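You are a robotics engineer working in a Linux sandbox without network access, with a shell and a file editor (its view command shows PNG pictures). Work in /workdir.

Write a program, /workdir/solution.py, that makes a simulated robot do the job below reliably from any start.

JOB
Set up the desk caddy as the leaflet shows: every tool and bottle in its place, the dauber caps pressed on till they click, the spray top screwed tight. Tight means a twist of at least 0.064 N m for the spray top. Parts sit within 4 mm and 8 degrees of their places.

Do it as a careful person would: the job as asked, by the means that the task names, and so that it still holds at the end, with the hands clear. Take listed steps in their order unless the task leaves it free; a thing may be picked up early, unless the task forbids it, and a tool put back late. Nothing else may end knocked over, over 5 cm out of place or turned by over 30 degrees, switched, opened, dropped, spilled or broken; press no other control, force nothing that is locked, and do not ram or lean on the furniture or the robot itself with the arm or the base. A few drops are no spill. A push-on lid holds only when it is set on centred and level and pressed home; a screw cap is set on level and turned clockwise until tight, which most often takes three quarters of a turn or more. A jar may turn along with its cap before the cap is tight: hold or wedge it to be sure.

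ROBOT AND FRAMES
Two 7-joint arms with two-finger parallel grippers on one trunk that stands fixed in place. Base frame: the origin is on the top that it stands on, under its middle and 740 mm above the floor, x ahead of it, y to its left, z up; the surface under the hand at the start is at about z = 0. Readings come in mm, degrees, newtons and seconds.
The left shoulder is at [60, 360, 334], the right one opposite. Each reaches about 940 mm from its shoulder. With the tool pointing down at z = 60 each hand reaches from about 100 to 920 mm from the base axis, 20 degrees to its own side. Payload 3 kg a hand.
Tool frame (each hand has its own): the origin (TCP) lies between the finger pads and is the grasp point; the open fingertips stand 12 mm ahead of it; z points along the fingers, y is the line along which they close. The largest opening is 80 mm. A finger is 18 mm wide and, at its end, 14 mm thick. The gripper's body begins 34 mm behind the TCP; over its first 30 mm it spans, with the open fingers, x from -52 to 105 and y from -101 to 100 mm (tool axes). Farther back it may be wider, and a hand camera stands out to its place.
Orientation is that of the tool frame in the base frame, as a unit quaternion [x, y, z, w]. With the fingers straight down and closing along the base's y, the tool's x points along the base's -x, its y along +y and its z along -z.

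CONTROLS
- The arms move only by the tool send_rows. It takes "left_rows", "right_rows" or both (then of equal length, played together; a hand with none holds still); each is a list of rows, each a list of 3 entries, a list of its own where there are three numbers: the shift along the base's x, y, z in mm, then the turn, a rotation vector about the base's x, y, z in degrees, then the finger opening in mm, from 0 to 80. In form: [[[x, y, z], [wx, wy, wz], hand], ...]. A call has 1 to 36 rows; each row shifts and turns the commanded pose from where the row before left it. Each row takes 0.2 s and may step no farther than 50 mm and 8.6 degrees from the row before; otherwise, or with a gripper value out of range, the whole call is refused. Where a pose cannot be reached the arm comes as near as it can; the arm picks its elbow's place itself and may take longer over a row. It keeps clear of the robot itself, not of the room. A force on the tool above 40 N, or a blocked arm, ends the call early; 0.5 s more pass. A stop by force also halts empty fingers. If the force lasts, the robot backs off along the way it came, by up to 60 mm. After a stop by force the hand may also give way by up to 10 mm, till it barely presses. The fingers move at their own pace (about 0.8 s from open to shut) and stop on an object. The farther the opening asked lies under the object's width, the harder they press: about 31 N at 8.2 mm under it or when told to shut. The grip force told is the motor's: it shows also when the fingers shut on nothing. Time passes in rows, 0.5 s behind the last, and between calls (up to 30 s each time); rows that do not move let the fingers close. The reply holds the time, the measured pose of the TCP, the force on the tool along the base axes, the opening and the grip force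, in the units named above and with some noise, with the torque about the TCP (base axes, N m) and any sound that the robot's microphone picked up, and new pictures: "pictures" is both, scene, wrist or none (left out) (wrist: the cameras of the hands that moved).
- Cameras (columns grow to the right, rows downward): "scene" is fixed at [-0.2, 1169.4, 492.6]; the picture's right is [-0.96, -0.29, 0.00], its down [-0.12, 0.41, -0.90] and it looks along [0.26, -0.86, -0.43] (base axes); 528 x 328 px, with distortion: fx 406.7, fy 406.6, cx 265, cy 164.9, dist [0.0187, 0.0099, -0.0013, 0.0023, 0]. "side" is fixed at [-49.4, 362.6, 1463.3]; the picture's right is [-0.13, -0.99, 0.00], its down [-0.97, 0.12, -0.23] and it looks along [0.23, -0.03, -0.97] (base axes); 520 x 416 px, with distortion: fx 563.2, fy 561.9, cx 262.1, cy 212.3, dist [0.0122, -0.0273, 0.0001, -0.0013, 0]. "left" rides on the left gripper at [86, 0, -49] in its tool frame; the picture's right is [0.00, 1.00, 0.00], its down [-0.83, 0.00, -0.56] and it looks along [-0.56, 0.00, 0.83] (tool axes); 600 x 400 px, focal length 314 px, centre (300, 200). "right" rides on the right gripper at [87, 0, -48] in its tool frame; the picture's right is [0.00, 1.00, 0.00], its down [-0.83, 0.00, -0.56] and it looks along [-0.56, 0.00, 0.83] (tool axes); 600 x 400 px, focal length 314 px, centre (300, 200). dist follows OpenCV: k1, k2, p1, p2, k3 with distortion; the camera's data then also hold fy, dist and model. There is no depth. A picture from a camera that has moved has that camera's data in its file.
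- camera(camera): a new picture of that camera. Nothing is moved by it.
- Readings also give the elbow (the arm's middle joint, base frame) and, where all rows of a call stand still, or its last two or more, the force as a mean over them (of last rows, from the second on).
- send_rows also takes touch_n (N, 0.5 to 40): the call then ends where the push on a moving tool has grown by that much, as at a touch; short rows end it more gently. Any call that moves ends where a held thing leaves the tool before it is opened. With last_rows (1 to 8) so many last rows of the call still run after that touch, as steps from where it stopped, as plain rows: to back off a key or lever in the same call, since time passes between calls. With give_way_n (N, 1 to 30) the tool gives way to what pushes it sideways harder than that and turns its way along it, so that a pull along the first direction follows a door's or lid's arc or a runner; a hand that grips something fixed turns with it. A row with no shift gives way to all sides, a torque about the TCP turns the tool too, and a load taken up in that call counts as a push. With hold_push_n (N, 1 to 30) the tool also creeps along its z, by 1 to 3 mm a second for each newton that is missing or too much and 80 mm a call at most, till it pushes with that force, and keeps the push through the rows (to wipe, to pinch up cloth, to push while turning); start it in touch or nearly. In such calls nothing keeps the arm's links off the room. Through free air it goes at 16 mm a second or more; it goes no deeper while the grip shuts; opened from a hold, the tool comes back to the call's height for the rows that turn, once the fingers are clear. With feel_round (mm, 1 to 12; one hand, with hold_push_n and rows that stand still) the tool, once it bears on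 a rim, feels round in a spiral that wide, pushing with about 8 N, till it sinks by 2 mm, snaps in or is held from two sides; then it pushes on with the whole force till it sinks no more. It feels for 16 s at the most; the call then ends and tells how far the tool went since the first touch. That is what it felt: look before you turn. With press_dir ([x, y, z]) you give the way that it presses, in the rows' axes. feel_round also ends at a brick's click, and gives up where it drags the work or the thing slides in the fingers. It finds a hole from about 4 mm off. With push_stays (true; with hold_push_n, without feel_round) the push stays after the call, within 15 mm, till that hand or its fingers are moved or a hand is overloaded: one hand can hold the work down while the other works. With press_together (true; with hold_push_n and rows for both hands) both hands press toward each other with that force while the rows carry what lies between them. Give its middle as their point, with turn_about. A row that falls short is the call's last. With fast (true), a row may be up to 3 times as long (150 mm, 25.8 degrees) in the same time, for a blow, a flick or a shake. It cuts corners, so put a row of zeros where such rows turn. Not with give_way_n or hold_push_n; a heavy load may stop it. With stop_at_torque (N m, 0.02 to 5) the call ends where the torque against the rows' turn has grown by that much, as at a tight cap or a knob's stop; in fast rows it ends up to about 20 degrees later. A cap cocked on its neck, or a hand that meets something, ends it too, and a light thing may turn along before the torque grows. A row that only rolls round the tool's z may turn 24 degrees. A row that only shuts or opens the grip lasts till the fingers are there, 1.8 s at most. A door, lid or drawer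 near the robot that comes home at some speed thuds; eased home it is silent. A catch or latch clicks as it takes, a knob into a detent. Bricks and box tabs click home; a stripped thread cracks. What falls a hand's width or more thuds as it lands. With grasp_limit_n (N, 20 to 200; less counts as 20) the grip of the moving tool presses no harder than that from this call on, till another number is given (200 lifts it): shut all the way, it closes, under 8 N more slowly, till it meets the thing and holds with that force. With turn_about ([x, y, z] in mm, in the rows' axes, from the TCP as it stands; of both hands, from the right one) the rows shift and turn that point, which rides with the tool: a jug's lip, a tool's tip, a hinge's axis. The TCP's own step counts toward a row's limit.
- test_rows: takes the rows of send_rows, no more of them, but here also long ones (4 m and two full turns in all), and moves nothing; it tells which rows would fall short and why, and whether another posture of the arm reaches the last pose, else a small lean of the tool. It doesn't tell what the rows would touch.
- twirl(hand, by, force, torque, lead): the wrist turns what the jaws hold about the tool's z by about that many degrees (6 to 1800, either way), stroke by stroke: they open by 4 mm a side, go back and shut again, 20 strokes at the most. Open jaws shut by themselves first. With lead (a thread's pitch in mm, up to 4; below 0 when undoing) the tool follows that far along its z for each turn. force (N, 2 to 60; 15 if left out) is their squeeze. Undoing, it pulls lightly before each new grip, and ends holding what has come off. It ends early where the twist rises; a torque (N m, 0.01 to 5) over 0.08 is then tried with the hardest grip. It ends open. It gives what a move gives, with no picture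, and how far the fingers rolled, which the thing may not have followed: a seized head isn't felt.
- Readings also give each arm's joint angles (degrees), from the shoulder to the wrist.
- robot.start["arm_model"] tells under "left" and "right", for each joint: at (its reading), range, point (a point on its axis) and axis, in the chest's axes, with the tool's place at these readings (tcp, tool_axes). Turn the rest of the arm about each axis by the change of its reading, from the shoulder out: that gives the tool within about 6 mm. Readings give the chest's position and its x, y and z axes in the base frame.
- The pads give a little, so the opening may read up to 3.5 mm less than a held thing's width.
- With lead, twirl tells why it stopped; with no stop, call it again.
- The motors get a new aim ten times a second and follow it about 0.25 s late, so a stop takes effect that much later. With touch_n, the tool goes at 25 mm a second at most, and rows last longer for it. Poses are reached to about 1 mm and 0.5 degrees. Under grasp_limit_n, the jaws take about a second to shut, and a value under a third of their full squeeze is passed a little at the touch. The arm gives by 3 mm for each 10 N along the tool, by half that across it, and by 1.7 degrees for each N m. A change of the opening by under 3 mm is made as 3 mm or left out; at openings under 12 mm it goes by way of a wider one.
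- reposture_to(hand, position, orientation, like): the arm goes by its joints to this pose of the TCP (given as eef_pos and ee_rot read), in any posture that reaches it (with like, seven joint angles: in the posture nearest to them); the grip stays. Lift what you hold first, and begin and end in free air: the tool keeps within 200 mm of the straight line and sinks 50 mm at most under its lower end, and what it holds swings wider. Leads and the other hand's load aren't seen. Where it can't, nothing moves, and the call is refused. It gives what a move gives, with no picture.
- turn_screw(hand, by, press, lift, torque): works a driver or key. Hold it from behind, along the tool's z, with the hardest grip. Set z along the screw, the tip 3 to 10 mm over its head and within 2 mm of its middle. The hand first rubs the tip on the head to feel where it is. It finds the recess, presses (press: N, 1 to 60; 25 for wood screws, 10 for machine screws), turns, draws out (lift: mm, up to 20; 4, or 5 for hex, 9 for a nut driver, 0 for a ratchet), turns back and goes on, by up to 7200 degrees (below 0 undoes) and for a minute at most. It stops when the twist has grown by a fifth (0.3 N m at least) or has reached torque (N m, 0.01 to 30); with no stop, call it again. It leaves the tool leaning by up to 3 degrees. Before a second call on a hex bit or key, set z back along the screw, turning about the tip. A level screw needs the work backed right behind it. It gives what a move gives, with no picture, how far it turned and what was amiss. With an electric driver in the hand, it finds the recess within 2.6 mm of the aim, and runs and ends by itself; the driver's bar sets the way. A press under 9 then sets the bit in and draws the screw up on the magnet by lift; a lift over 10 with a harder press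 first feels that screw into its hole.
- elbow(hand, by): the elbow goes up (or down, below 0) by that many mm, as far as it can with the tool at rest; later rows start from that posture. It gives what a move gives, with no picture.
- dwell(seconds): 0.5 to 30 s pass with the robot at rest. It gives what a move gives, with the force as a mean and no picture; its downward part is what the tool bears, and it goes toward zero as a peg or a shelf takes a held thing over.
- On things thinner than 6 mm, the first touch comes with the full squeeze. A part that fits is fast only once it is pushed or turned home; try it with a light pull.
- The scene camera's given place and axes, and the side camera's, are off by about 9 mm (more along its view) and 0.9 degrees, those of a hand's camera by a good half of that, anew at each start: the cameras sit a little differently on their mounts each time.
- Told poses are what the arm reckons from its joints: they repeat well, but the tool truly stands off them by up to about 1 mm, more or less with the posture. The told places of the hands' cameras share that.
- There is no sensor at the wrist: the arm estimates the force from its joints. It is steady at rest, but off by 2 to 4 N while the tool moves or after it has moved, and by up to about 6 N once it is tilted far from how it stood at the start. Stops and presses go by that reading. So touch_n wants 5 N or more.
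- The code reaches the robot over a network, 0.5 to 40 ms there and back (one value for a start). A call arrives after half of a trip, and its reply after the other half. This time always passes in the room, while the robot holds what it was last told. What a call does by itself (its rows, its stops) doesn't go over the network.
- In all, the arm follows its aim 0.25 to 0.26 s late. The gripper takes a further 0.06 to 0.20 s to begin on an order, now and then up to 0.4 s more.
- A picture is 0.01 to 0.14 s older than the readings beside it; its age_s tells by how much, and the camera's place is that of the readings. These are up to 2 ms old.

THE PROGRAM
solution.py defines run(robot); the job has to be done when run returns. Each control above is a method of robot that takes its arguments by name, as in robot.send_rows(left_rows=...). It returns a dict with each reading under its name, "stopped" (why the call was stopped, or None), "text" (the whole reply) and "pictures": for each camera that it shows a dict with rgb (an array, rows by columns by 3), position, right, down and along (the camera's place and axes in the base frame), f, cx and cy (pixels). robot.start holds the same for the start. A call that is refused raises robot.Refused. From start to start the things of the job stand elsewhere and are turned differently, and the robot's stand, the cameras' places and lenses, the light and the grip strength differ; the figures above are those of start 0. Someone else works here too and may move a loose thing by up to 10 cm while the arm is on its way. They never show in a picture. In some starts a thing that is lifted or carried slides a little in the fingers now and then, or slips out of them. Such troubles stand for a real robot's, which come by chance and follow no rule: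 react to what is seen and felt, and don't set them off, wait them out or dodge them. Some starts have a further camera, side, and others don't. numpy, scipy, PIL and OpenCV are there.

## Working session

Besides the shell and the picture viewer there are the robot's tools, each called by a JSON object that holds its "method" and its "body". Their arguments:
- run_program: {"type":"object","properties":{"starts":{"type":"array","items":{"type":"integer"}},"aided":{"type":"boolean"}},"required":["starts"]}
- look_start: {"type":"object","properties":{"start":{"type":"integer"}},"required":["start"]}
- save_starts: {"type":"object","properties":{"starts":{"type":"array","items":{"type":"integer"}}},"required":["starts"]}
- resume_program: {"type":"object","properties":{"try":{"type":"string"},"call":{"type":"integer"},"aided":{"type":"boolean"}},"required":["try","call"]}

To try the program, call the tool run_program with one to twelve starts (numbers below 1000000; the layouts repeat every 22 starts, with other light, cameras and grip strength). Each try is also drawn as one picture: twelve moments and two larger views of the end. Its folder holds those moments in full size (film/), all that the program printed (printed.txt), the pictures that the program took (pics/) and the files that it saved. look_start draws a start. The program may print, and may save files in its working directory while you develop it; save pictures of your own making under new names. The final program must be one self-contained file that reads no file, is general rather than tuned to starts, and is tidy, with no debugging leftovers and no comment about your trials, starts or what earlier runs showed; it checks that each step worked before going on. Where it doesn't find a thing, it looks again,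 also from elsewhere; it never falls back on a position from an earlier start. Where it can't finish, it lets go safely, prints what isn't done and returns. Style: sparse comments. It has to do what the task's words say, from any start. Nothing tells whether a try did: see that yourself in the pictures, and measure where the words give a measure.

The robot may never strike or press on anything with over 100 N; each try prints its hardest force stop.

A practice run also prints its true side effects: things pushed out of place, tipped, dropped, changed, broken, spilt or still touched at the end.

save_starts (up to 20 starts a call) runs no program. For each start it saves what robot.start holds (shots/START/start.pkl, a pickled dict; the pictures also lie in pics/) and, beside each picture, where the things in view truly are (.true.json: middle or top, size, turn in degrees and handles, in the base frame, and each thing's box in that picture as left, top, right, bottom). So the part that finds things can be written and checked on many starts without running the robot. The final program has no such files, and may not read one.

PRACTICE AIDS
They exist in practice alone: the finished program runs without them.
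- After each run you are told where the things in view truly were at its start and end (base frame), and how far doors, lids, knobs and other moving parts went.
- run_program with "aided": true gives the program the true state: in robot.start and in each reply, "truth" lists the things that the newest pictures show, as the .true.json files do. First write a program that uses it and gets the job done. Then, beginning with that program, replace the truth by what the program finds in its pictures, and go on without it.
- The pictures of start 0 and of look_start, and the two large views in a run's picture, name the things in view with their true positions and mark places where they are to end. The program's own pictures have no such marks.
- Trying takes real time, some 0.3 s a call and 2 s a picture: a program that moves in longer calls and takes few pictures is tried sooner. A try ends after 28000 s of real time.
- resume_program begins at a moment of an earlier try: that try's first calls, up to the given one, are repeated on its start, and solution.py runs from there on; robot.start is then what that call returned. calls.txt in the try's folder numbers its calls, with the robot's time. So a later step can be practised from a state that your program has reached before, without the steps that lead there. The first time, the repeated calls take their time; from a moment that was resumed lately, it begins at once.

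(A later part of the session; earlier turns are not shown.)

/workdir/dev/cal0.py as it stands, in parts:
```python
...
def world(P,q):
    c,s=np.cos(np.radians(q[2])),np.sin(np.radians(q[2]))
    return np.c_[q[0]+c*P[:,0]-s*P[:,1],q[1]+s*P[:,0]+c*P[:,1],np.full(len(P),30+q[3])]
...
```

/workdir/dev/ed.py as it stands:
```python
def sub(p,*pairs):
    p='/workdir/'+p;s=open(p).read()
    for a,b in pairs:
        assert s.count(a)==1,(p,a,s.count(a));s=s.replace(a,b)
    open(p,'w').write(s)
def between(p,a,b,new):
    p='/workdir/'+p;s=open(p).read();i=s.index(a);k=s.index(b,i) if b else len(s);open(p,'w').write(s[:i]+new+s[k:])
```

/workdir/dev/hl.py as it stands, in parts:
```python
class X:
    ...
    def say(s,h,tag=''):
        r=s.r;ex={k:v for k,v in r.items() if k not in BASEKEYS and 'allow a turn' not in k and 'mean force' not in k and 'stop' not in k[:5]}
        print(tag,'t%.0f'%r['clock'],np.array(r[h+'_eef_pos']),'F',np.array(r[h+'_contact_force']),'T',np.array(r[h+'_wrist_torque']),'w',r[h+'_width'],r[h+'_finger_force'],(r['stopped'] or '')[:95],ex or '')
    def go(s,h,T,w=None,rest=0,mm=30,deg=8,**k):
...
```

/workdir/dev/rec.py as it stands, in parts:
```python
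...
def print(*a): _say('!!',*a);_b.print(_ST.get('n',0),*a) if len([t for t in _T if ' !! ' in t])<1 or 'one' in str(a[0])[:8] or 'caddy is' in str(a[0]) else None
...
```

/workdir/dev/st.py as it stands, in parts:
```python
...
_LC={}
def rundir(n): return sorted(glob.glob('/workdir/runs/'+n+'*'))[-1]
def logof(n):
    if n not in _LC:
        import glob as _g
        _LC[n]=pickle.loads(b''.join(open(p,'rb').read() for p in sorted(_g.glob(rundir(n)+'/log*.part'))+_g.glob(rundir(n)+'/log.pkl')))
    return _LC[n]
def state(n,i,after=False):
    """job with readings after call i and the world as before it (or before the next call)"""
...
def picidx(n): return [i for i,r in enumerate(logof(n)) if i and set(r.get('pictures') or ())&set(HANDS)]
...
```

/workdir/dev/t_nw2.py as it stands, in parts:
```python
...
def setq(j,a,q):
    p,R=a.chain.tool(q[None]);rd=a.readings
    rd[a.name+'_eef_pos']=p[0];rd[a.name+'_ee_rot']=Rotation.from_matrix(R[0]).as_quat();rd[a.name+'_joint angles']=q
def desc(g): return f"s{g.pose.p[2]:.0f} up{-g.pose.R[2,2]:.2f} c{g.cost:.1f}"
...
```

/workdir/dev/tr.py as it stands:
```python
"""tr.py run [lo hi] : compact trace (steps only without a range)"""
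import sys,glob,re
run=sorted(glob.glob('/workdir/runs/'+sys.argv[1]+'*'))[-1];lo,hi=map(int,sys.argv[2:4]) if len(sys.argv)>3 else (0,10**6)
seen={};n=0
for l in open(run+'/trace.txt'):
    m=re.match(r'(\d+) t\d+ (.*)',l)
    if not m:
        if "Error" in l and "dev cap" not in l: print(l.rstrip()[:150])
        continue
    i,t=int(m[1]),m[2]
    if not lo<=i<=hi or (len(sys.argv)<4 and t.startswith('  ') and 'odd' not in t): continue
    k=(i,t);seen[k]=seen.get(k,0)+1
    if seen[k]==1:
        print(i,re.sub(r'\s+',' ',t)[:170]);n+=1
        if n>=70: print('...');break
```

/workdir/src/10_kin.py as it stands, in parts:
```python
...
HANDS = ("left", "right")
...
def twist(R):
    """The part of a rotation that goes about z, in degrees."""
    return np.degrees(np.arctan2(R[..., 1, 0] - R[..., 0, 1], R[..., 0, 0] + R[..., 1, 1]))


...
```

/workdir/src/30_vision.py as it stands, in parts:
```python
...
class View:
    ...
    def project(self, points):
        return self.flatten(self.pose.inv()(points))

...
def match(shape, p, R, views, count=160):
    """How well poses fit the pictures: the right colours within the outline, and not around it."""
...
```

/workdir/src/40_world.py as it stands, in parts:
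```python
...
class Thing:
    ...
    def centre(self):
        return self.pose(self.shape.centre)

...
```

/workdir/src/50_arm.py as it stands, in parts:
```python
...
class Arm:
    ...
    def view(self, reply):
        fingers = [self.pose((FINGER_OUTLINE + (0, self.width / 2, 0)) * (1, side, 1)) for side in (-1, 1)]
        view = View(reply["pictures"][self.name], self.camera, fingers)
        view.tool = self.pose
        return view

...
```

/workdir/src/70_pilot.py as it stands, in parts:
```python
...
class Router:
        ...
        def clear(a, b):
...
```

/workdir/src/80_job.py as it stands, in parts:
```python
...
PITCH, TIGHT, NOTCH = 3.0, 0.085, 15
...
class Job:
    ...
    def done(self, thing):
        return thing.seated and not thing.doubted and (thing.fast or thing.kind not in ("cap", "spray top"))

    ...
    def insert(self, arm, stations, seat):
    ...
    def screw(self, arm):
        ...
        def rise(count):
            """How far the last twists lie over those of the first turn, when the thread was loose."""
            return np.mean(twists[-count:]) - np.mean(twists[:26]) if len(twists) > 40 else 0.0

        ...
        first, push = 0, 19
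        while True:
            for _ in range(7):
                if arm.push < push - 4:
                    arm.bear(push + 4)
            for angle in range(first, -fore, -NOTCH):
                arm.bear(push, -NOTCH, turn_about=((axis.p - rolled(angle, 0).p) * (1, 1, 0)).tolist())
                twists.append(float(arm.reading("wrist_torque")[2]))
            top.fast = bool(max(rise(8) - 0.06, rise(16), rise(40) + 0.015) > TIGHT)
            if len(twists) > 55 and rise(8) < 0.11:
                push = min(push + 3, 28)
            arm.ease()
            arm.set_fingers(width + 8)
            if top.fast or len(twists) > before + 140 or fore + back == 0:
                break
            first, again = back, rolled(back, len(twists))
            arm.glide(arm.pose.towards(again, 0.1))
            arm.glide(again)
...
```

View /workdir/view/a.png

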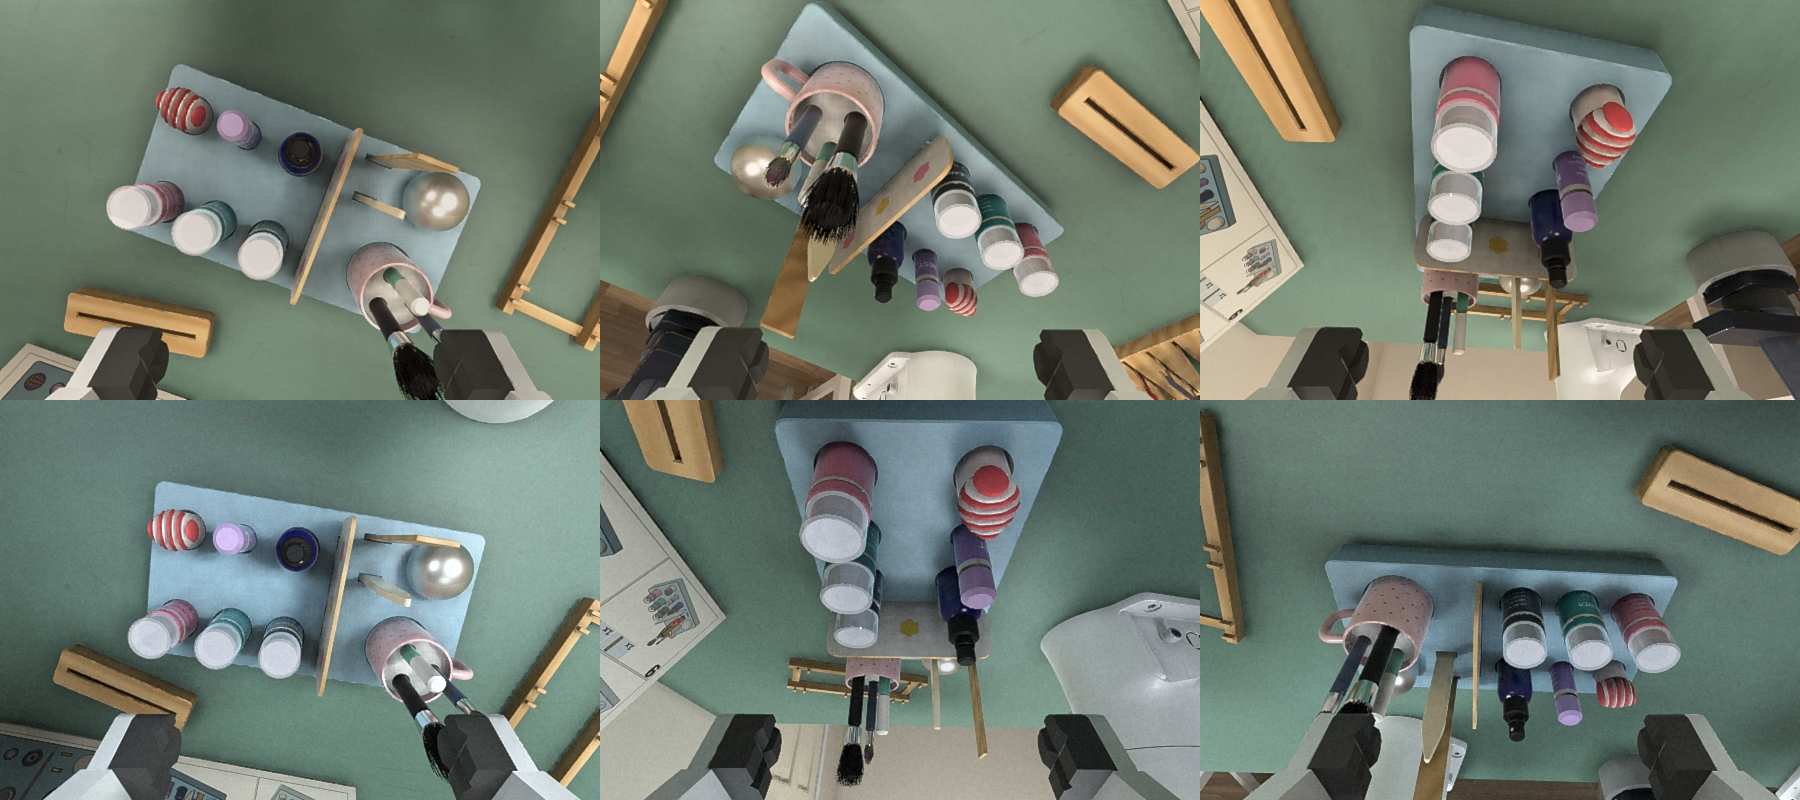

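```bash
cd /workdir/dev; python - <<'EOF'
from st import *
import re
ims=[]
for n in ('049_start470','049_start471'):
    L=logof(n)
    i0=[int(l.split()[0]) for l in open(rundir(n)+'/trace.txt') if re.match(r'\d+ t\d+ insert ruler',l)][-1]
    idx=[i for i in picidx(n) if i>i0][:3]
    row=[]
    for i in idx:
        j=state(n,i,True);r=j.world['ruler'];uv,_=j.view.project(r.centre[None]);u,v=np.ravel(uv).astype(int)
        p=L[i]['pictures'][j.arm.name];im=cv2.imdecode(p['rgb'],1);im=cv2.copyMakeBorder(im,150,150,150,150,0)
        c=im[v+150-110:v+150+110,u+150-80:u+150+80][::-1,::-1]
        row.append(cv2.resize(c,(400,550),interpolation=cv2.INTER_CUBIC) if c.size else np.zeros((550,400,3),np.uint8))
    ims.append(np.hstack(row))
cv2.imwrite('../view/a.png',np.vstack(ims)[...,::-1])
EOF
sed -n '/^def by_ticks/,/^def /p' ../src/*.py | head -40
```

```text
def by_ticks(pose, views, relief, in_hand=False):
    """The ruler's pose, turned over or round if need be: its front has ticks, 3 mm apart, along one edge."""
    middle, wave = Pose(SHAPES["ruler"].centre), np.hanning(72) * np.exp(2j * np.pi * np.arange(72) / 12) / 18
    signs = 1, 1
    for view in views:
        face = np.sign(pose.inv()(view.pose.p)[1])
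        x, z = np.meshgrid((-9, -8, -7, 7, 8, 9), np.arange(3, 147, 0.25), indexing="ij")
        points = pose(np.dstack([x, np.full(x.shape, 1.5 * face), z]))
        uv = view.project(points)[0].astype(np.float32)
        blue = cv2.remap(view.rgb, uv[..., 0], uv[..., 1], cv2.INTER_LINEAR)[..., 2].reshape(2, 3, 8, 72).mean(1) + 1
        sharp = np.minimum(norm(uv[2, 12::72] - uv[2, ::72]) / 4, norm(uv[3, ::72] - uv[2, ::72]) / 22)
        shown = (view.codes(uv) != BLIND).reshape(6, 8, 72).all((0, 2)) & ~relief.hides(points[2, 36::72], view.pose.p)
        if (shown & (sharp > 0.45)).sum() < 2:
            continue
        ripple = np.median(abs((blue / blue.mean(2, keepdims=True) - 1) @ wave)[:, shown & (sharp > 0.45)], 1)
        if ripple.max() > max(0.025, 3 * ripple.min()):
            signs = np.sign(ripple[1] - ripple[0]), -face
            break
        if not in_hand and ripple.max() < 0.012 and (shown & (sharp > 1) & (blue.max((0, 2)) < 240)).sum() > 2:
            signs = face, face
    return pose @ middle @ Pose(R=np.diag([*signs, np.prod(signs)]).astype(float)) @ middle.inv()


class Thing:
    def __init__(self, name):
        self.name, self.kind = name, "cap" if name in CAPS else name
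        self.shape = SHAPES[self.kind]
        self.pose = self.host = self.last_place = None
        self.last_axis = UP
        self.fast = self.doubted = False
        self.twists, self.rests = [], 0

    @property
    def centre(self):
        return self.pose(self.shape.centre)

    @property
    def seated(self):
        return self.host is not None and self.name in SEATS and self.host.name == SEATS[self.name].host
```

View /workdir/view/a.png

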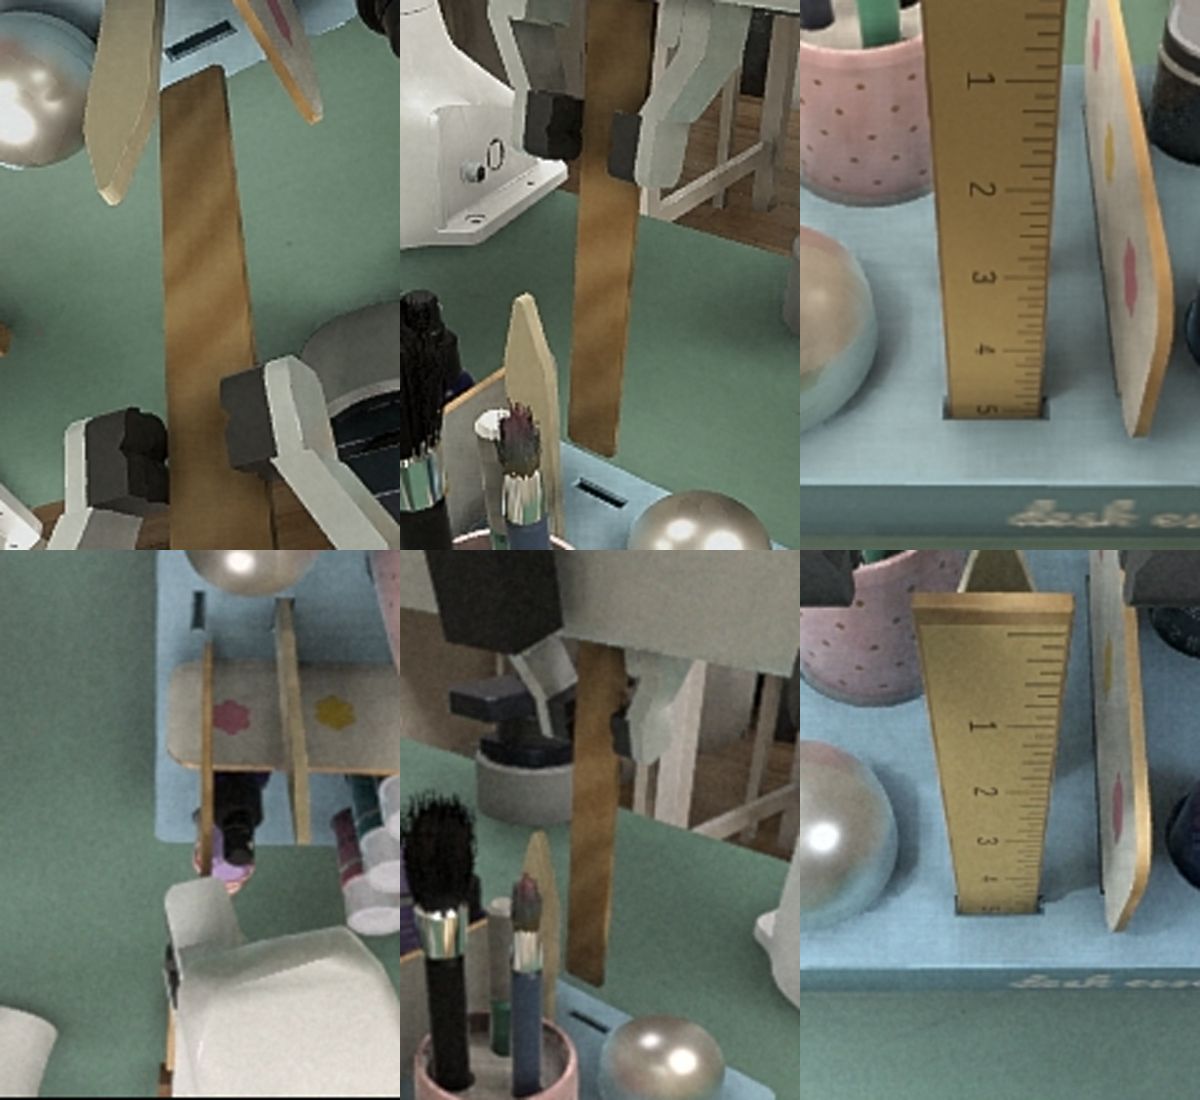

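```bash
cd /workdir/dev; cat > t_tw.py <<'EOF'
from st import *
import st,re
runs=[os.path.basename(r) for b in sys.argv[1:] for r in sorted(glob.glob('../runs/'+b+'_start*'))]
W,H=400,150;sheet=np.full((H*((len(runs)+3)//4),W*4,3),255,np.uint8)
for k,n in enumerate(runs):
    L=logof(n);tw=[];heard=[]
    for i,r in enumerate(L):
        if r.get('heard'): heard.append(str(r['heard']))
    for i in range(1,len(L)):
        for h in HANDS:
            a,b=L[i-1].get(h+'_ee_rot'),L[i].get(h+'_ee_rot')
            if a is None or b is None: continue
            d=twist(Rotation.from_quat(b).as_matrix()@Rotation.from_quat(a).as_matrix().T)
            if -22<d<-8 and L[i][h+'_contact_force'][2]>8 and 18<L[i][h+'_width']<25: tw.append((L[i][h+'_wrist_torque'][2],L[i][h+'_contact_force'][2],L[i][h+'_eef_pos'][2]))
    tw=np.array(tw);x0,y0=(k%4)*W,(k//4)*H
    base=tw[:26,0].mean()
    cv2.line(sheet,(x0,y0+110),(x0+W-10,y0+110),(0,0,0));cv2.line(sheet,(x0,y0+110-19),(x0+W-10,y0+110-19),(0,160,0))
    for i,(t,f,z) in enumerate(tw):
        cv2.circle(sheet,(x0+5+int(i*3.2),y0+110-int((t-base)*300)),2,(255,0,0),-1)
        cv2.circle(sheet,(x0+5+int(i*3.2),y0+20-int((z+0.3*f-tw[0,2]-0.3*tw[0,1])*8)),1,(0,0,255),-1)
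    H_=' '.join(heard)
    cv2.putText(sheet,f"{n[-3:]} n{len(tw)} r{tw[-8:,0].mean()-base:.2f} snap{H_.count('snap')} crack{H_.count('crack')}",(x0+150,y0+145),0,0.45,(0,0,0))
    st._LC.clear()
cv2.imwrite('../view/a.png',sheet)
EOF
OMP_NUM_THREADS=1 python t_tw.py 048 049
```

```text
(no output)
```

View /workdir/view/a.png

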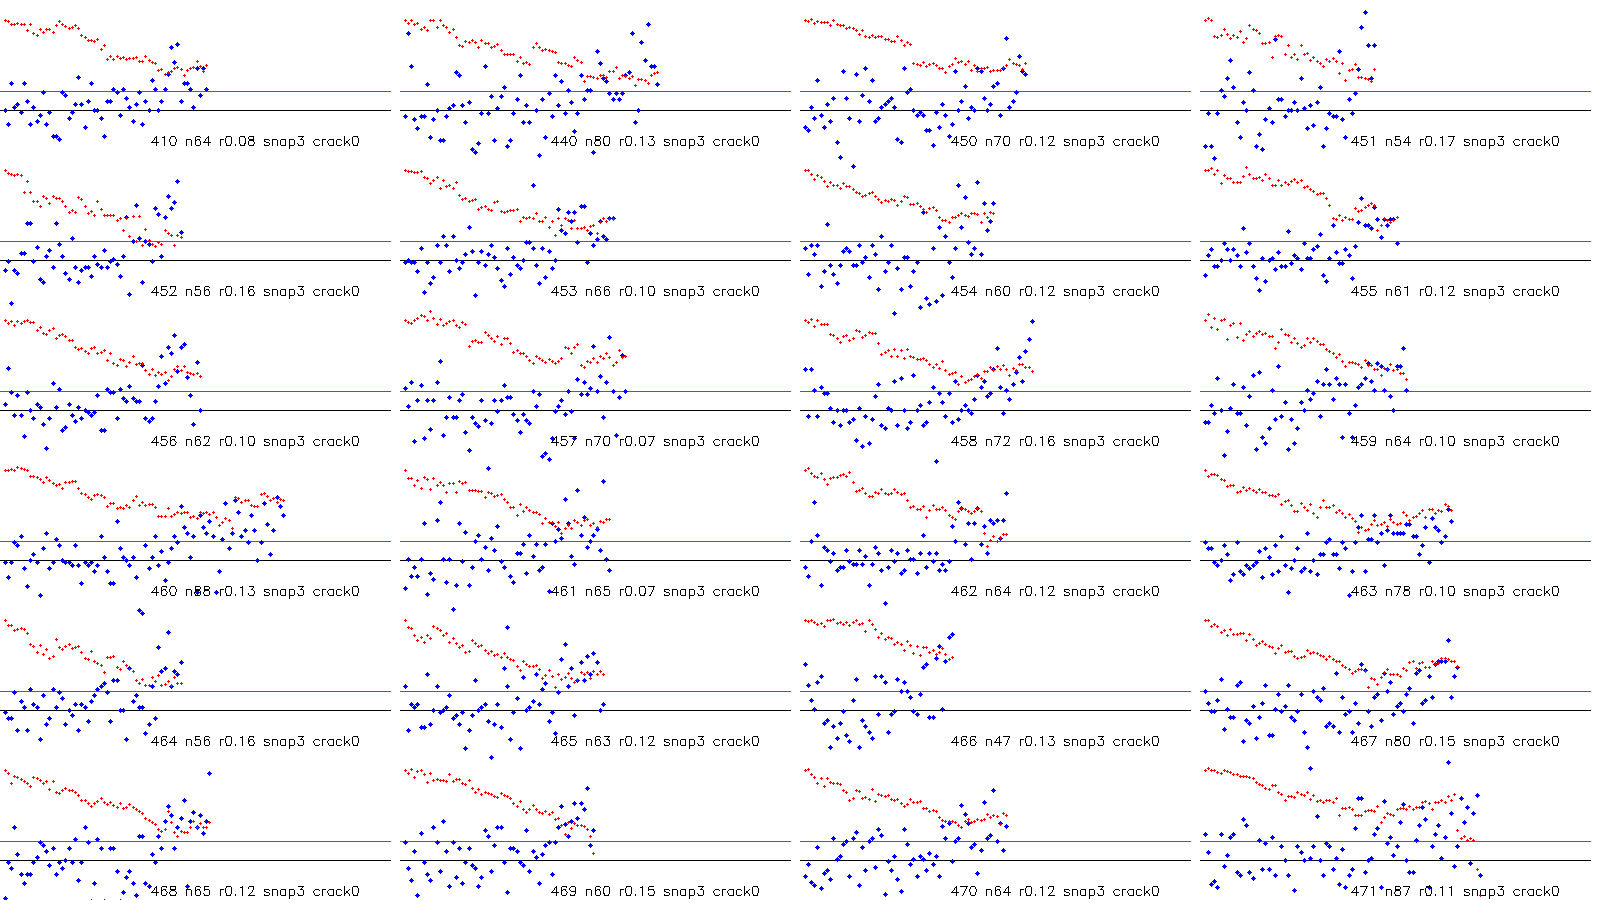

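```bash
cd /workdir && cat > /tmp/e4.py <<'EOF'
import sys; sys.path.insert(0,'dev')
from ed import *
sub('src/80_job.py',
('''            top.fast = bool(max(rise(8) - 0.06, rise(16), rise(40) + 0.015) > TIGHT)
''','''            top.fast = bool(rise(8) > 2.5 * TIGHT or (len(twists) > 62 and max(rise(16), rise(40) + 0.015) > TIGHT))
'''))
EOF
python /tmp/e4.py; python - <<'EOF'
import glob,re,collections
c=collections.Counter();f=collections.defaultdict(list);N=0
for r in sorted(glob.glob('/workdir/runs/0[34]*_start*')):
    b=int(r.split('/')[-1][:3])
    if b<37 or b==46: continue
    try: t=open(r+'/trace.txt').read()
    except: continue
    N+=1
    end=re.findall(r'!! (Not done.*|The caddy is set up)',t);end=end[-1] if end else 'cap'
    for name in set(re.findall(r'!! ([a-z ]+): it slipped',t)):
        c[name]+=1
        if name in end or end=='cap': f[name].append(r.split('/')[-1])
print(N)
for k,v in c.most_common(): print(k,v,f[k])
EOF
sed -n 128,277p src/20_shapes.py
```

```text
109
spray top 7 ['040_start354']
dome brush 5 ['043_start384', '048_start459']
ruler 4 ['045_start426']
mister 4 []
black dauber 3 ['040_start354']
spritz bottle 3 []
second cap 2 ['037_start324']
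scrubber 2 []
cup 2 []
teal dauber 2 ['045_start427']
divider 2 ['045_start426']
first cap 1 []
creaser 1 []
pink dauber 1 []

class Shape:
    """A thing's form and colours. rests: the tilts about its x at which it can stand or lie."""

    def __init__(self, *parts, rests=(0,), order=0, grain=None, yaws=(0, 360)):
        rng = np.random.default_rng(0)
        self.parts, self.rests, self.order, self.yaws = parts, rests, order, yaws
        self.corners = np.vstack([part.corners.reshape(-1, 3) for part in parts])
        self.size = np.ptp(self.corners, axis=0)
        self.grain = grain or float(np.clip(np.sort(self.size)[1] / 5, 3, 14))
        self.height = self.corners[:, 2].max()
        self.centre = UP * self.height / 2
        self.reach = norm(self.corners - self.centre).max()
        P, N, C, area = (np.concatenate(v) for v in zip(*(part.faces(1.6) for part in parts)))
        bare = ~self.holds(P + 0.3 * N) & self.holds(P - 0.3 * N, 0.2)
        self.points = P[bare]
        k = rng.choice(len(P), 400, p=area * bare / (area * bare).sum())
        self.skin = P[k], N[k], C[k]
        self.colour = np.bincount(C[k], 1.05 + N[k, 2]).argmax()
        step = np.clip(self.reach / 40, 1.5, 5)
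        edges = [np.concatenate(v) for v in zip(*(part.edges(step, rng) for part in parts))]
        P, _, n1, n2, c1, c2, bulging = edges
        out = unit(n1 + n2)
        bare = ~self.holds(P + 0.6 * out) & self.holds(P - 0.6 * out, 0.3)
        self.edges = [v[bare & ~np.isin(c1, RAGGED) & ~np.isin(c2, RAGGED)] for v in edges]
        halo = P + out * np.clip(self.reach / 15, 3, 8)
        share = bare * bulging * ~self.holds(halo, 2) * (0.3 + norm(n1 - n2))
        k = rng.choice(len(P), 400, p=share / share.sum())
        self.halo = halo[k], n1[k], n2[k], c1[k]

    def holds(self, points, margin=0.0):
        solid = np.any([part.holds(points, margin) for part in self.parts if not part.hollow], 0)
        return solid & ~np.any([part.holds(points, -margin) for part in self.parts if part.hollow], 0)

    def resting(self, tilt, floor=0.0):
        """Its pose at that tilt on a level floor, with its centre over the origin."""
        R = rx(tilt)
        return Pose((*-(R @ self.centre)[:2], floor - (self.corners @ R[2]).min()), R)


def dauber_shape(body):
    return Shape(Part([(15, 0, "glaze"), (17, 2, "glaze"), (17, 8, body), (17, 53.6, "glaze"), (17, 57, body),
                       (17, 63, body), (13.2, 65, body), (13.2, 71.5, body), (12, 72, "slate"), (11.5, 74, "slate"),
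                       (8.4, 78, "slate")]), rests=(0, 90))


def rod(start, end, radius, colour):
    along = np.subtract(end, start)
    return Part([(radius, 0, colour), (radius, norm(along), colour)], at=Pose(start, aligned(UP, unit(along))))


def well(x, y, radius):
    return hole(x, y, [(radius, FLOOR, "shade"), (radius, 29, "blue")])


def slot(x, y, half_x, half_y):
    return hole(x, y, [(half_x, FLOOR, "shade"), (half_x, 29, "blue")], depth=half_y)


# The leaflet's plan of the caddy: x runs towards the bottles, y to the back.
FLOOR = 6.0
WELLS = {"black dauber": (16, 42, 17.9), "teal dauber": (66, 42, 17.9), "pink dauber": (116, 42, 17.9),
         "spritz bottle": (16, -40, 17.9), "mister": (66, -40, 11.9), "scrubber": (116, -40, 16.4),
         "dome brush": (-108, -43, 20), "cup": (-91, 36, 30)}
SLOTS = {"divider": (-20, 0, 1.7, 55.4), "ruler": (-52, -60, 11.4, 1.8), "creaser": (-52, -24, 9.3, 2.8)}
CUP_HOLES = {"glue pen": (7.55, -13.05, 6.4), "detail brush": (-15.05, 0, 5.6), "mop brush": (7.55, 13.05, 7.1)}
HANDLE = Shape(*(rod(a, b, 3.6, "rose") for a, b in pairwise(
    [(-28, 0, 67), (-43, 0, 67), (-49, 0, 61), (-49, 0, 44), (-43, 0, 38), (-28, 0, 37)])))

SHAPES = {
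    "caddy": Shape(block(145.9, 77.9, 0, 29.7, "blue", corner=8),
                   *(well(*w) for w in WELLS.values()), *(slot(*s) for s in SLOTS.values()), order=1),
    "leaflet": Shape(Part([(210, 0, "any"), (210, 300, "any")], 1), rests=(-30,), order=1, yaws=(-135, -45)),
    "pedestal": Shape(Part([(72, 0, "white"), (70, 100, "white"), (60, 145, "white"), (62, 400, "white")]),
                      block(80, 94, 0, 22, "white", -75), block(75, 72, 0, 100, "white", -75)),
    "keep-out": Shape(Part([(95, 0, "any"), (95, 135, "any"), (78, 165, "any")])),
    "mast": Shape(Part([(50, 0, "black"), (50, 50, "black"), (40, 50, "black"), (40, 90, "black")]),
                  block(68, 27, 88, 107, "black", 3), rod((-20, 0, 100), (-190, 0, 800), 24, "black")),
    "holder": Shape(block(68.5, 19.5, 0, 20, "wood", corner=4), order=2),
    "rack": Shape(*(block(108, 5, 0, 14, "wood", y=y) for y in (-45, 45)),
                  *(block(5, 45, 0, 6, "wood", x=x) for x in (-93, 93)),
                  *(block(2, 6, 14, 20, "wood", x + dx, y) for x in (-88, 0, 90) for dx in (-12, 12) for y in (-45, 45)),
                  order=2),
    "divider": Shape(Part([(54.8, 0, "card"), (54.8, 25, "card"), (69, 25, "card"), (72, 27, "card"), (72, 70, "card"),
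                           (69, 77, "card"), (62, 80, "card")], 1.5, rim="ply"), rests=(0, 90), order=2),
    "black dauber": dauber_shape("black"),
    "teal dauber": dauber_shape("teal"),
    "pink dauber": dauber_shape("pink"),
    "cap": Shape(Part([(16, 0, "frost"), (16.1, 17.6, "white"), (14.2, 19, "white")]), rests=(0, 90)),
    "spritz bottle": Shape(Part([(14.8, 0, "navy"), (16.8, 2, "navy"), (16.8, 54, "navy"), (15.2, 60.8, "navy"),
                                 (7.2, 67, "navy"), (7.1, 78.7, "navy")]), rests=(0, 90)),
    "mister": Shape(Part([(9.3, 0, "glaze"), (11, 2, "glaze"), (11, 8, "lilac"), (11, 56, "glaze"), (11, 61, "lilac"),
                          (11, 79, "lilac"), (8.3, 82, "lilac")]), rests=(0, 90)),
    "scrubber": Shape(Part([(13.8, 0, "pale"), (15.6, 2, "pale"), (15.6, 43, "red"), (17, 52, "red"), (15, 59, "red"),
                            (8, 62, "red")]), rests=(0, 90)),
    "spray top": Shape(Part([(11.2, 0, "black"), (11.2, 14.6, "black"), (9.5, 16, "black"), (7.3, 16, "black"),
                             (6.7, 33, "black"), (5.5, 34, "black")]), rests=(105, 0)),
    "dome brush": Shape(Part([(17.8, 0, "straw"), (18, 23, "steel"), (22.3, 23, "steel"), (26.1, 29, "steel"),
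                              (25.3, 40, "steel"), (22.8, 46, "steel"), (17, 52, "steel"), (9, 56, "steel"),
                              (2, 57, "steel")]), rests=(0, 72)),
    "cup": Shape(Part([(26, 0, "rose"), (28.5, 3, "rose"), (29.3, 7.5, "glaze"), (29.4, 26.7, "rose"),
                       (28.7, 70, "rose"), (27.5, 78.3, "rose")]),
                 hole(0, 0, [(25.7, 70, "white"), (25.8, 70, "rose"), (25.8, 78.2, "rose")]),
                 *(hole(x, y, [(r, 6, "bore"), (r, 70, "white")]) for x, y, r in CUP_HOLES.values()),
                 *HANDLE.parts, rests=(0, 90, -90), order=1),
    "glue pen": Shape(Part([(3, 0, "mint"), (5.6, 3, "mint"), (5.6, 86, "white"), (5.6, 120, "white"),
                            (4, 122, "white")]), rests=(90,)),
    "detail brush": Shape(Part([(3, 0, "denim"), (4.8, 3, "denim"), (4.6, 110, "chrome"), (3.5, 130, "hair"),
                                (1, 145, "hair")]), rests=(90,)),
    "mop brush": Shape(Part([(4, 0, "black"), (6, 3, "black"), (6, 112.7, "chrome"), (6.5, 130, "hair"), (11.5, 150, "hair"),
                             (8, 164, "hair")]), rests=(90,)),
    "ruler": Shape(Part([(9, 0, "cream"), (11, 2, "cream"), (11, 148, "cream"), (9, 150, "cream")], 1.5),
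                   rests=(-90,), order=2),
    "creaser": Shape(Part([(7, 0, "ivory"), (9, 2, "ivory"), (9, 100, "ivory"), (6, 116, "ivory"), (1, 130, "ivory")], 2.5),
                     rests=(-90,), order=2),
}

# How things lie on their stands before the job.
STANDS = {
    "rack": {name: Pose((x, -65, z), rx(-90)) for name, x, z in (
        ("mop brush", 91, 20), ("ruler", 46, 15.5), ("glue pen", 1, 19.6), ("creaser", -42, 16.5),
        ("detail brush", -87, 18.8))},
    "holder": {"divider": Pose((0, 0, 4))},
}
LOADED = {stand: Shape(*SHAPES[stand].parts, *(part.placed(pose) for name, pose in load.items()
                                               for part in SHAPES[name].parts), order=1, grain=6)
          for stand, load in STANDS.items()}

# Where everything belongs, in the leaflet's order, and how deep it goes in there.
Seat = namedtuple("Seat", "host place depth")
DAUBERS = ("black dauber", "teal dauber", "pink dauber")
CAPS = ("first cap", "second cap", "third cap")
CAP_OVER = Pose(UP * SHAPES["cap"].height, rx(180))


def in_caddy(*names):
    return {name: Seat("caddy", flat_pose(*{**WELLS, **SLOTS}[name][:2], FLOOR, 90 * (name == "divider")), 24)
            for name in names}


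SEATS = {
    **in_caddy("divider", *DAUBERS),
    **{cap: Seat(dauber, Pose((0, 0, 65.5)), 13) for cap, dauber in zip(CAPS, DAUBERS)},
    **in_caddy("spritz bottle", "mister", "scrubber"),
    "spray top": Seat("spritz bottle", Pose((0, 0, 73.5)), 6),
    **in_caddy("dome brush", "cup"),
    **{name: Seat("cup", Pose((x, y, 6)), 72) for name, (x, y, _) in CUP_HOLES.items()},
    **in_caddy("creaser", "ruler"),
}
HOLDER_SEAT = Seat("holder", STANDS["holder"]["divider"], 16)
```

```bash
cd /workdir && python dev/tr.py 049_start462 | grep -i "ruler" | cut -c1-120; python dev/tr.py 049_start462 818 850 | grep -v " find " | cut -c1-150; sed -n 1,127p src/20_shapes.py
```

```text
768 take ruler left s60 b-90 y90 c35.3 at [262.1 710.1 15.5] y175.8 t90
788 hand_over ruler left s60 b-90 y90 -> s137 b-45 y-180
813 insert ruler right s137 b-45 y-180 c18.9
822 !! ruler: the right hand finds no way there
822 hand_over ruler right s137 b-45 y-180 -> s80 b-90 y0
845 hand_over ruler left s80 b-90 y0 -> s137 b45 y0
872 insert ruler right s137 b45 y0 c19.0
881 !! ruler: the right hand finds no way there
881 hand_over ruler right s137 b45 y0 -> s60 b-90 y90
906 put_down ruler left [453. -13. 1.5] y45.0 t90
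923 take ruler right s80 b-90 y90 c33.1 at [452.5 -14.3 1.5] y44.9 t90
940 hand_over ruler right s80 b-90 y90 -> s134 b30 y90
955 insert ruler left s134 b30 y90 c4.3
819  travel left [-303. 571. 380.] c0.0 q[-142, -25, -7, 136, -3, 68, 3]
822 !! ruler: the right hand finds no way there
822 hand_over ruler right s137 b-45 y-180 -> s80 b-90 y0
827  travel left [204. 755. 381.] c0.0 q[-69, -24, -1, 136, 0, 68, 0]
829  travel right [475. 29. 304.] c0.0 q[31, -1, 5, 133, 76, 42, -97]
834  travel left [484. 253. 187.] c0.0 q[-11, 22, -1, 133, 67, 95, -144]
837  hold [-0.2 0.1 2. ] [-0.1 0.1 0.3] like 0.53 wit2 w 3.1 
841  feel False left [-0.2 -0.1 0.2] F[-3. 1. 2.]
845 hand_over ruler left s80 b-90 y0 -> s137 b45 y0
# ---------------------------------------------------------------- shapes

# mean, then the lower triangle of the spread, of (log red/green, log blue/green, log brightness) over the table's
COLOURS = {
    "table": (0.00, 0.00, -0.10, 0.028, 0.008, 0.021, 0.018, 0.038, 0.280),
    "blue": (0.03, 0.16, 0.37, 0.030, -0.002, 0.023, 0.039, 0.015, 0.224),
    "shade": (-0.02, 0.19, -0.26, 0.084, -0.028, 0.026, 0.288, -0.040, 0.314),
    "wood": (0.37, -0.21, 0.04, 0.051, -0.047, 0.050, 0.026, 0.173, 0.338),
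    "white": (0.19, 0.12, 0.58, 0.024, 0.003, 0.025, 0.040, 0.047, 0.125),
    "black": (0.16, 0.07, -1.11, 0.076, 0.015, 0.052, -0.012, 0.041, 0.462),
    "teal": (-0.48, 0.08, -0.50, 0.262, 0.008, 0.044, 0.157, 0.045, 0.221),
    "pink": (0.64, 0.22, -0.18, 0.102, 0.023, 0.038, -0.012, 0.037, 0.228),
    "navy": (0.07, 0.69, -1.03, 0.126, 0.043, 0.211, 0.194, -0.102, 0.257),
    "lilac": (0.31, 0.35, -0.01, 0.051, 0.049, 0.070, -0.008, -0.240, 0.316),
    "slate": (0.16, 0.30, -0.35, 0.057, 0.011, 0.026, 0.008, 0.056, 0.163),
    "red": (0.55, 0.09, 0.03, 0.266, 0.023, 0.028, -0.206, 0.075, 0.245),
    "pale": (0.26, 0.05, -0.03, 0.042, -0.004, 0.036, 0.017, -0.010, 0.231),
    "rose": (0.34, 0.08, 0.16, 0.042, 0.004, 0.027, -0.024, 0.096, 0.209),
    "steel": (0.21, 0.02, 0.25, 0.038, -0.009, 0.036, 0.000, 0.116, 0.260),
    "cream": (0.25, -0.16, 0.48, 0.055, -0.040, 0.039, -0.040, 0.011, 0.157),
    "mint": (-0.22, -0.05, 0.12, 0.064, 0.014, 0.025, 0.036, 0.116, 0.166),
    "denim": (0.07, 0.28, -0.17, 0.042, -0.029, 0.046, -0.006, 0.073, 0.219),
    "card": (0.21, 0.05, 0.23, 0.035, -0.003, 0.033, 0.022, -0.003, 0.249),
    "ply": (0.32, -0.14, 0.35, 0.040, -0.036, 0.039, -0.021, 0.060, 0.185),
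    "frost": (0.15, 0.10, 0.14, 0.039, 0.019, 0.028, 0.093, 0.073, 0.140),
    "straw": (0.24, -0.06, 0.21, 0.036, -0.009, 0.025, 0.038, 0.102, 0.206),
    "tan": (0.18, -0.07, -0.50, 0.075, -0.012, 0.045, 0.000, 0.150, 0.340),
    "mirror": (0.05, -0.03, -0.23, 0.075, 0.014, 0.041, 0.120, 0.059, 0.150),
    "hair": (0.16, 0.06, -0.97, 0.105, 0.036, 0.033, -0.322, 0.076, 0.531),
    "chrome": (0.20, 0.01, -0.00, 0.056, -0.036, 0.062, 0.027, 0.102, 0.255),
    "ivory": (0.21, -0.01, 0.49, 0.042, -0.038, 0.047, -0.035, 0.102, 0.213),
    "glaze": (0.17, 0.07, -0.12, 0.098, 0.019, 0.049, 0.063, 0.020, 0.280),
    "bore": (0.23, 0.05, -0.25, 0.026, -0.001, 0.024, -0.049, 0.210, 0.322),
}
COLOUR = {name: k for k, name in enumerate([*COLOURS, "any"])}
RAGGED = [COLOUR[name] for name in ("red", "hair")]
# what each colour turns into where its surface mirrors the desk
DOWNCAST = np.array([COLOUR[{"steel": "mirror", "straw": "tan"}.get(name, name)] for name in COLOUR])


def as_seen(colours, facing, normal_up, eye_up):
    """The colours of surfaces, by how squarely they face the eye and how steeply they and the way to the eye rise."""
    return np.where(2 * facing * normal_up - eye_up < -0.35, DOWNCAST[colours], colours)


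def spread_along(counts):
    """Owner of each of sum(counts) samples, and its share of the way along that owner."""
    owner = np.repeat(np.arange(len(counts)), counts)
    return owner, (np.arange(len(owner)) - np.repeat(np.cumsum(counts) - counts, counts) + 0.5) / counts[owner]


class Part:
    """A solid swept along its z from rows of (half width, height, colour from there on); round if it has no depth."""

    def __init__(self, rows, depth=None, corner=0.3, at=Pose(), hollow=False, rim=None):
        self.half, self.z = np.array([row[:2] for row in rows], float).T
        self.depth, self.at, self.hollow = depth, at, hollow
        if not hollow:
            rows = [(0, rows[0][1], rows[0][2]), *rows, (0, rows[-1][1], rows[-1][2])]
        else:
            rows = [(0, rows[0][1], rows[0][2]), *rows, (rows[-1][0] + 0.2, *rows[-1][1:])]
        half, z = np.array([row[:2] for row in rows], float).T[..., None]
        if depth is None:
            a = np.radians(np.arange(0, 360, 9))
            x, y, facing = half * np.cos(a), half * np.sin(a), a + np.radians(4.5)
        else:
            arc = np.linspace(0, 90, 6) if corner > 1 else np.array([45.0])
            a = np.radians(np.concatenate([arc + quarter for quarter in (0, 90, 180, 270)]))
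            side = np.repeat([(1, 1), (-1, 1), (-1, -1), (1, -1)], len(arc), 0).T
            r = np.minimum(half, corner if corner > 1 else 0)
            x, y = side[0] * (half - r) + r * np.cos(a), side[1] * (depth - r) + r * np.sin(a)
            facing = a + (np.roll(a, -1) - a) % (2 * np.pi) / 2
        corners = np.dstack([x, y, z + 0 * x])
        out = np.c_[np.cos(facing), np.sin(facing), 0 * facing]
        rise, flare = np.diff(z, axis=0), (np.diff(corners, axis=0) * out).sum(2)
        flare = np.where(rise == 0, np.diff(half, axis=0), flare)
        normals = unit(out * rise[..., None] - UP * flare[..., None]) * (-1 if hollow else 1)
        self.corners, self.normals = at(corners), normals @ at.R.T
        self.colours = np.array([COLOUR[row[2]] for row in rows[:-1]])[:, None] + np.zeros(len(facing), int)
        if rim:
            self.colours[abs(normals[..., 1]) < 0.9] = COLOUR[rim]

    def placed(self, pose):
        part = copy.copy(self)
        part.at, part.corners, part.normals = pose @ self.at, pose(self.corners), self.normals @ pose.R.T
        return part

    def holds(self, points, margin=0.0):
        x, y, z = np.moveaxis(self.at.inv()(points), -1, 0)
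        half = np.interp(z, self.z, self.half) + margin
        across = np.hypot(x, y) < half if self.depth is None else (abs(x) < half) & (abs(y) < self.depth + margin)
        return across & (z > self.z[0] - margin) & (z < self.z[-1] + margin + 1.1 * self.hollow)

    def faces(self, step):
        """Points over the surface, with normals, colours and the area that each stands for."""
        after = np.roll(self.corners, -1, 1)
        a, b, c, d = (v.reshape(-1, 3) for v in (self.corners[:-1], after[:-1], self.corners[1:], after[1:]))
        wide = np.maximum(1, np.ceil(np.maximum(norm(b - a), norm(d - c)) / step)).astype(int)
        tall = np.maximum(1, np.ceil(np.maximum(norm(c - a), norm(d - b)) / step)).astype(int)
        quad, u = spread_along(wide)
        low, high = (a[quad] + u[:, None] * (b - a)[quad]), (c[quad] + u[:, None] * (d - c)[quad])
        strip, v = spread_along(tall[quad])
        quad = quad[strip]
        area = norm(np.cross(d - a, c - b)) / (2 * wide * tall)
        return (low[strip] + v[:, None] * (high - low)[strip], self.normals.reshape(-1, 3)[quad],
                self.colours.ravel()[quad], area[quad])

    def edges(self, step, rng):
        """Points along the mesh's edges, with their direction and the normals and colours on both sides."""
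        V, N, C = self.corners, self.normals, self.colours
        middle = (V[:-1] + V[1:] + np.roll(V[:-1] + V[1:], -1, 1)) / 4
        rings = V[1:-1], np.roll(V, -1, 1)[1:-1], N[:-1], N[1:], middle[1:] - middle[:-1]
        seams = V[:-1], V[1:], np.roll(N, 1, 1), N, middle - np.roll(middle, 1, 1)
        a, b, n1, n2, across = (np.vstack([p.reshape(-1, 3), q.reshape(-1, 3)]) for p, q in zip(rings, seams))
        c1, c2 = np.r_[C[:-1].ravel(), C.ravel()], np.r_[C[1:].ravel(), C.ravel()]
        bulging = ((n2 - n1) * across).sum(1) > 1e-6
        k, share = spread_along((norm(b - a) / step + rng.random(len(a))).astype(int) * (bulging | (c1 != c2)))
        return a[k] + share[:, None] * (b - a)[k], unit(b - a)[k], n1[k], n2[k], c1[k], c2[k], bulging[k]


def hole(x, y, rows, **shape):
    return Part(rows, at=Pose((x, y, 0)), hollow=True, **shape)


def block(half_x, half_y, low, high, colour, x=0.0, y=0.0, **shape):
    return Part([(half_x, low, colour), (half_x, high, colour)], half_y, at=Pose((x, y, 0)), **shape)
```

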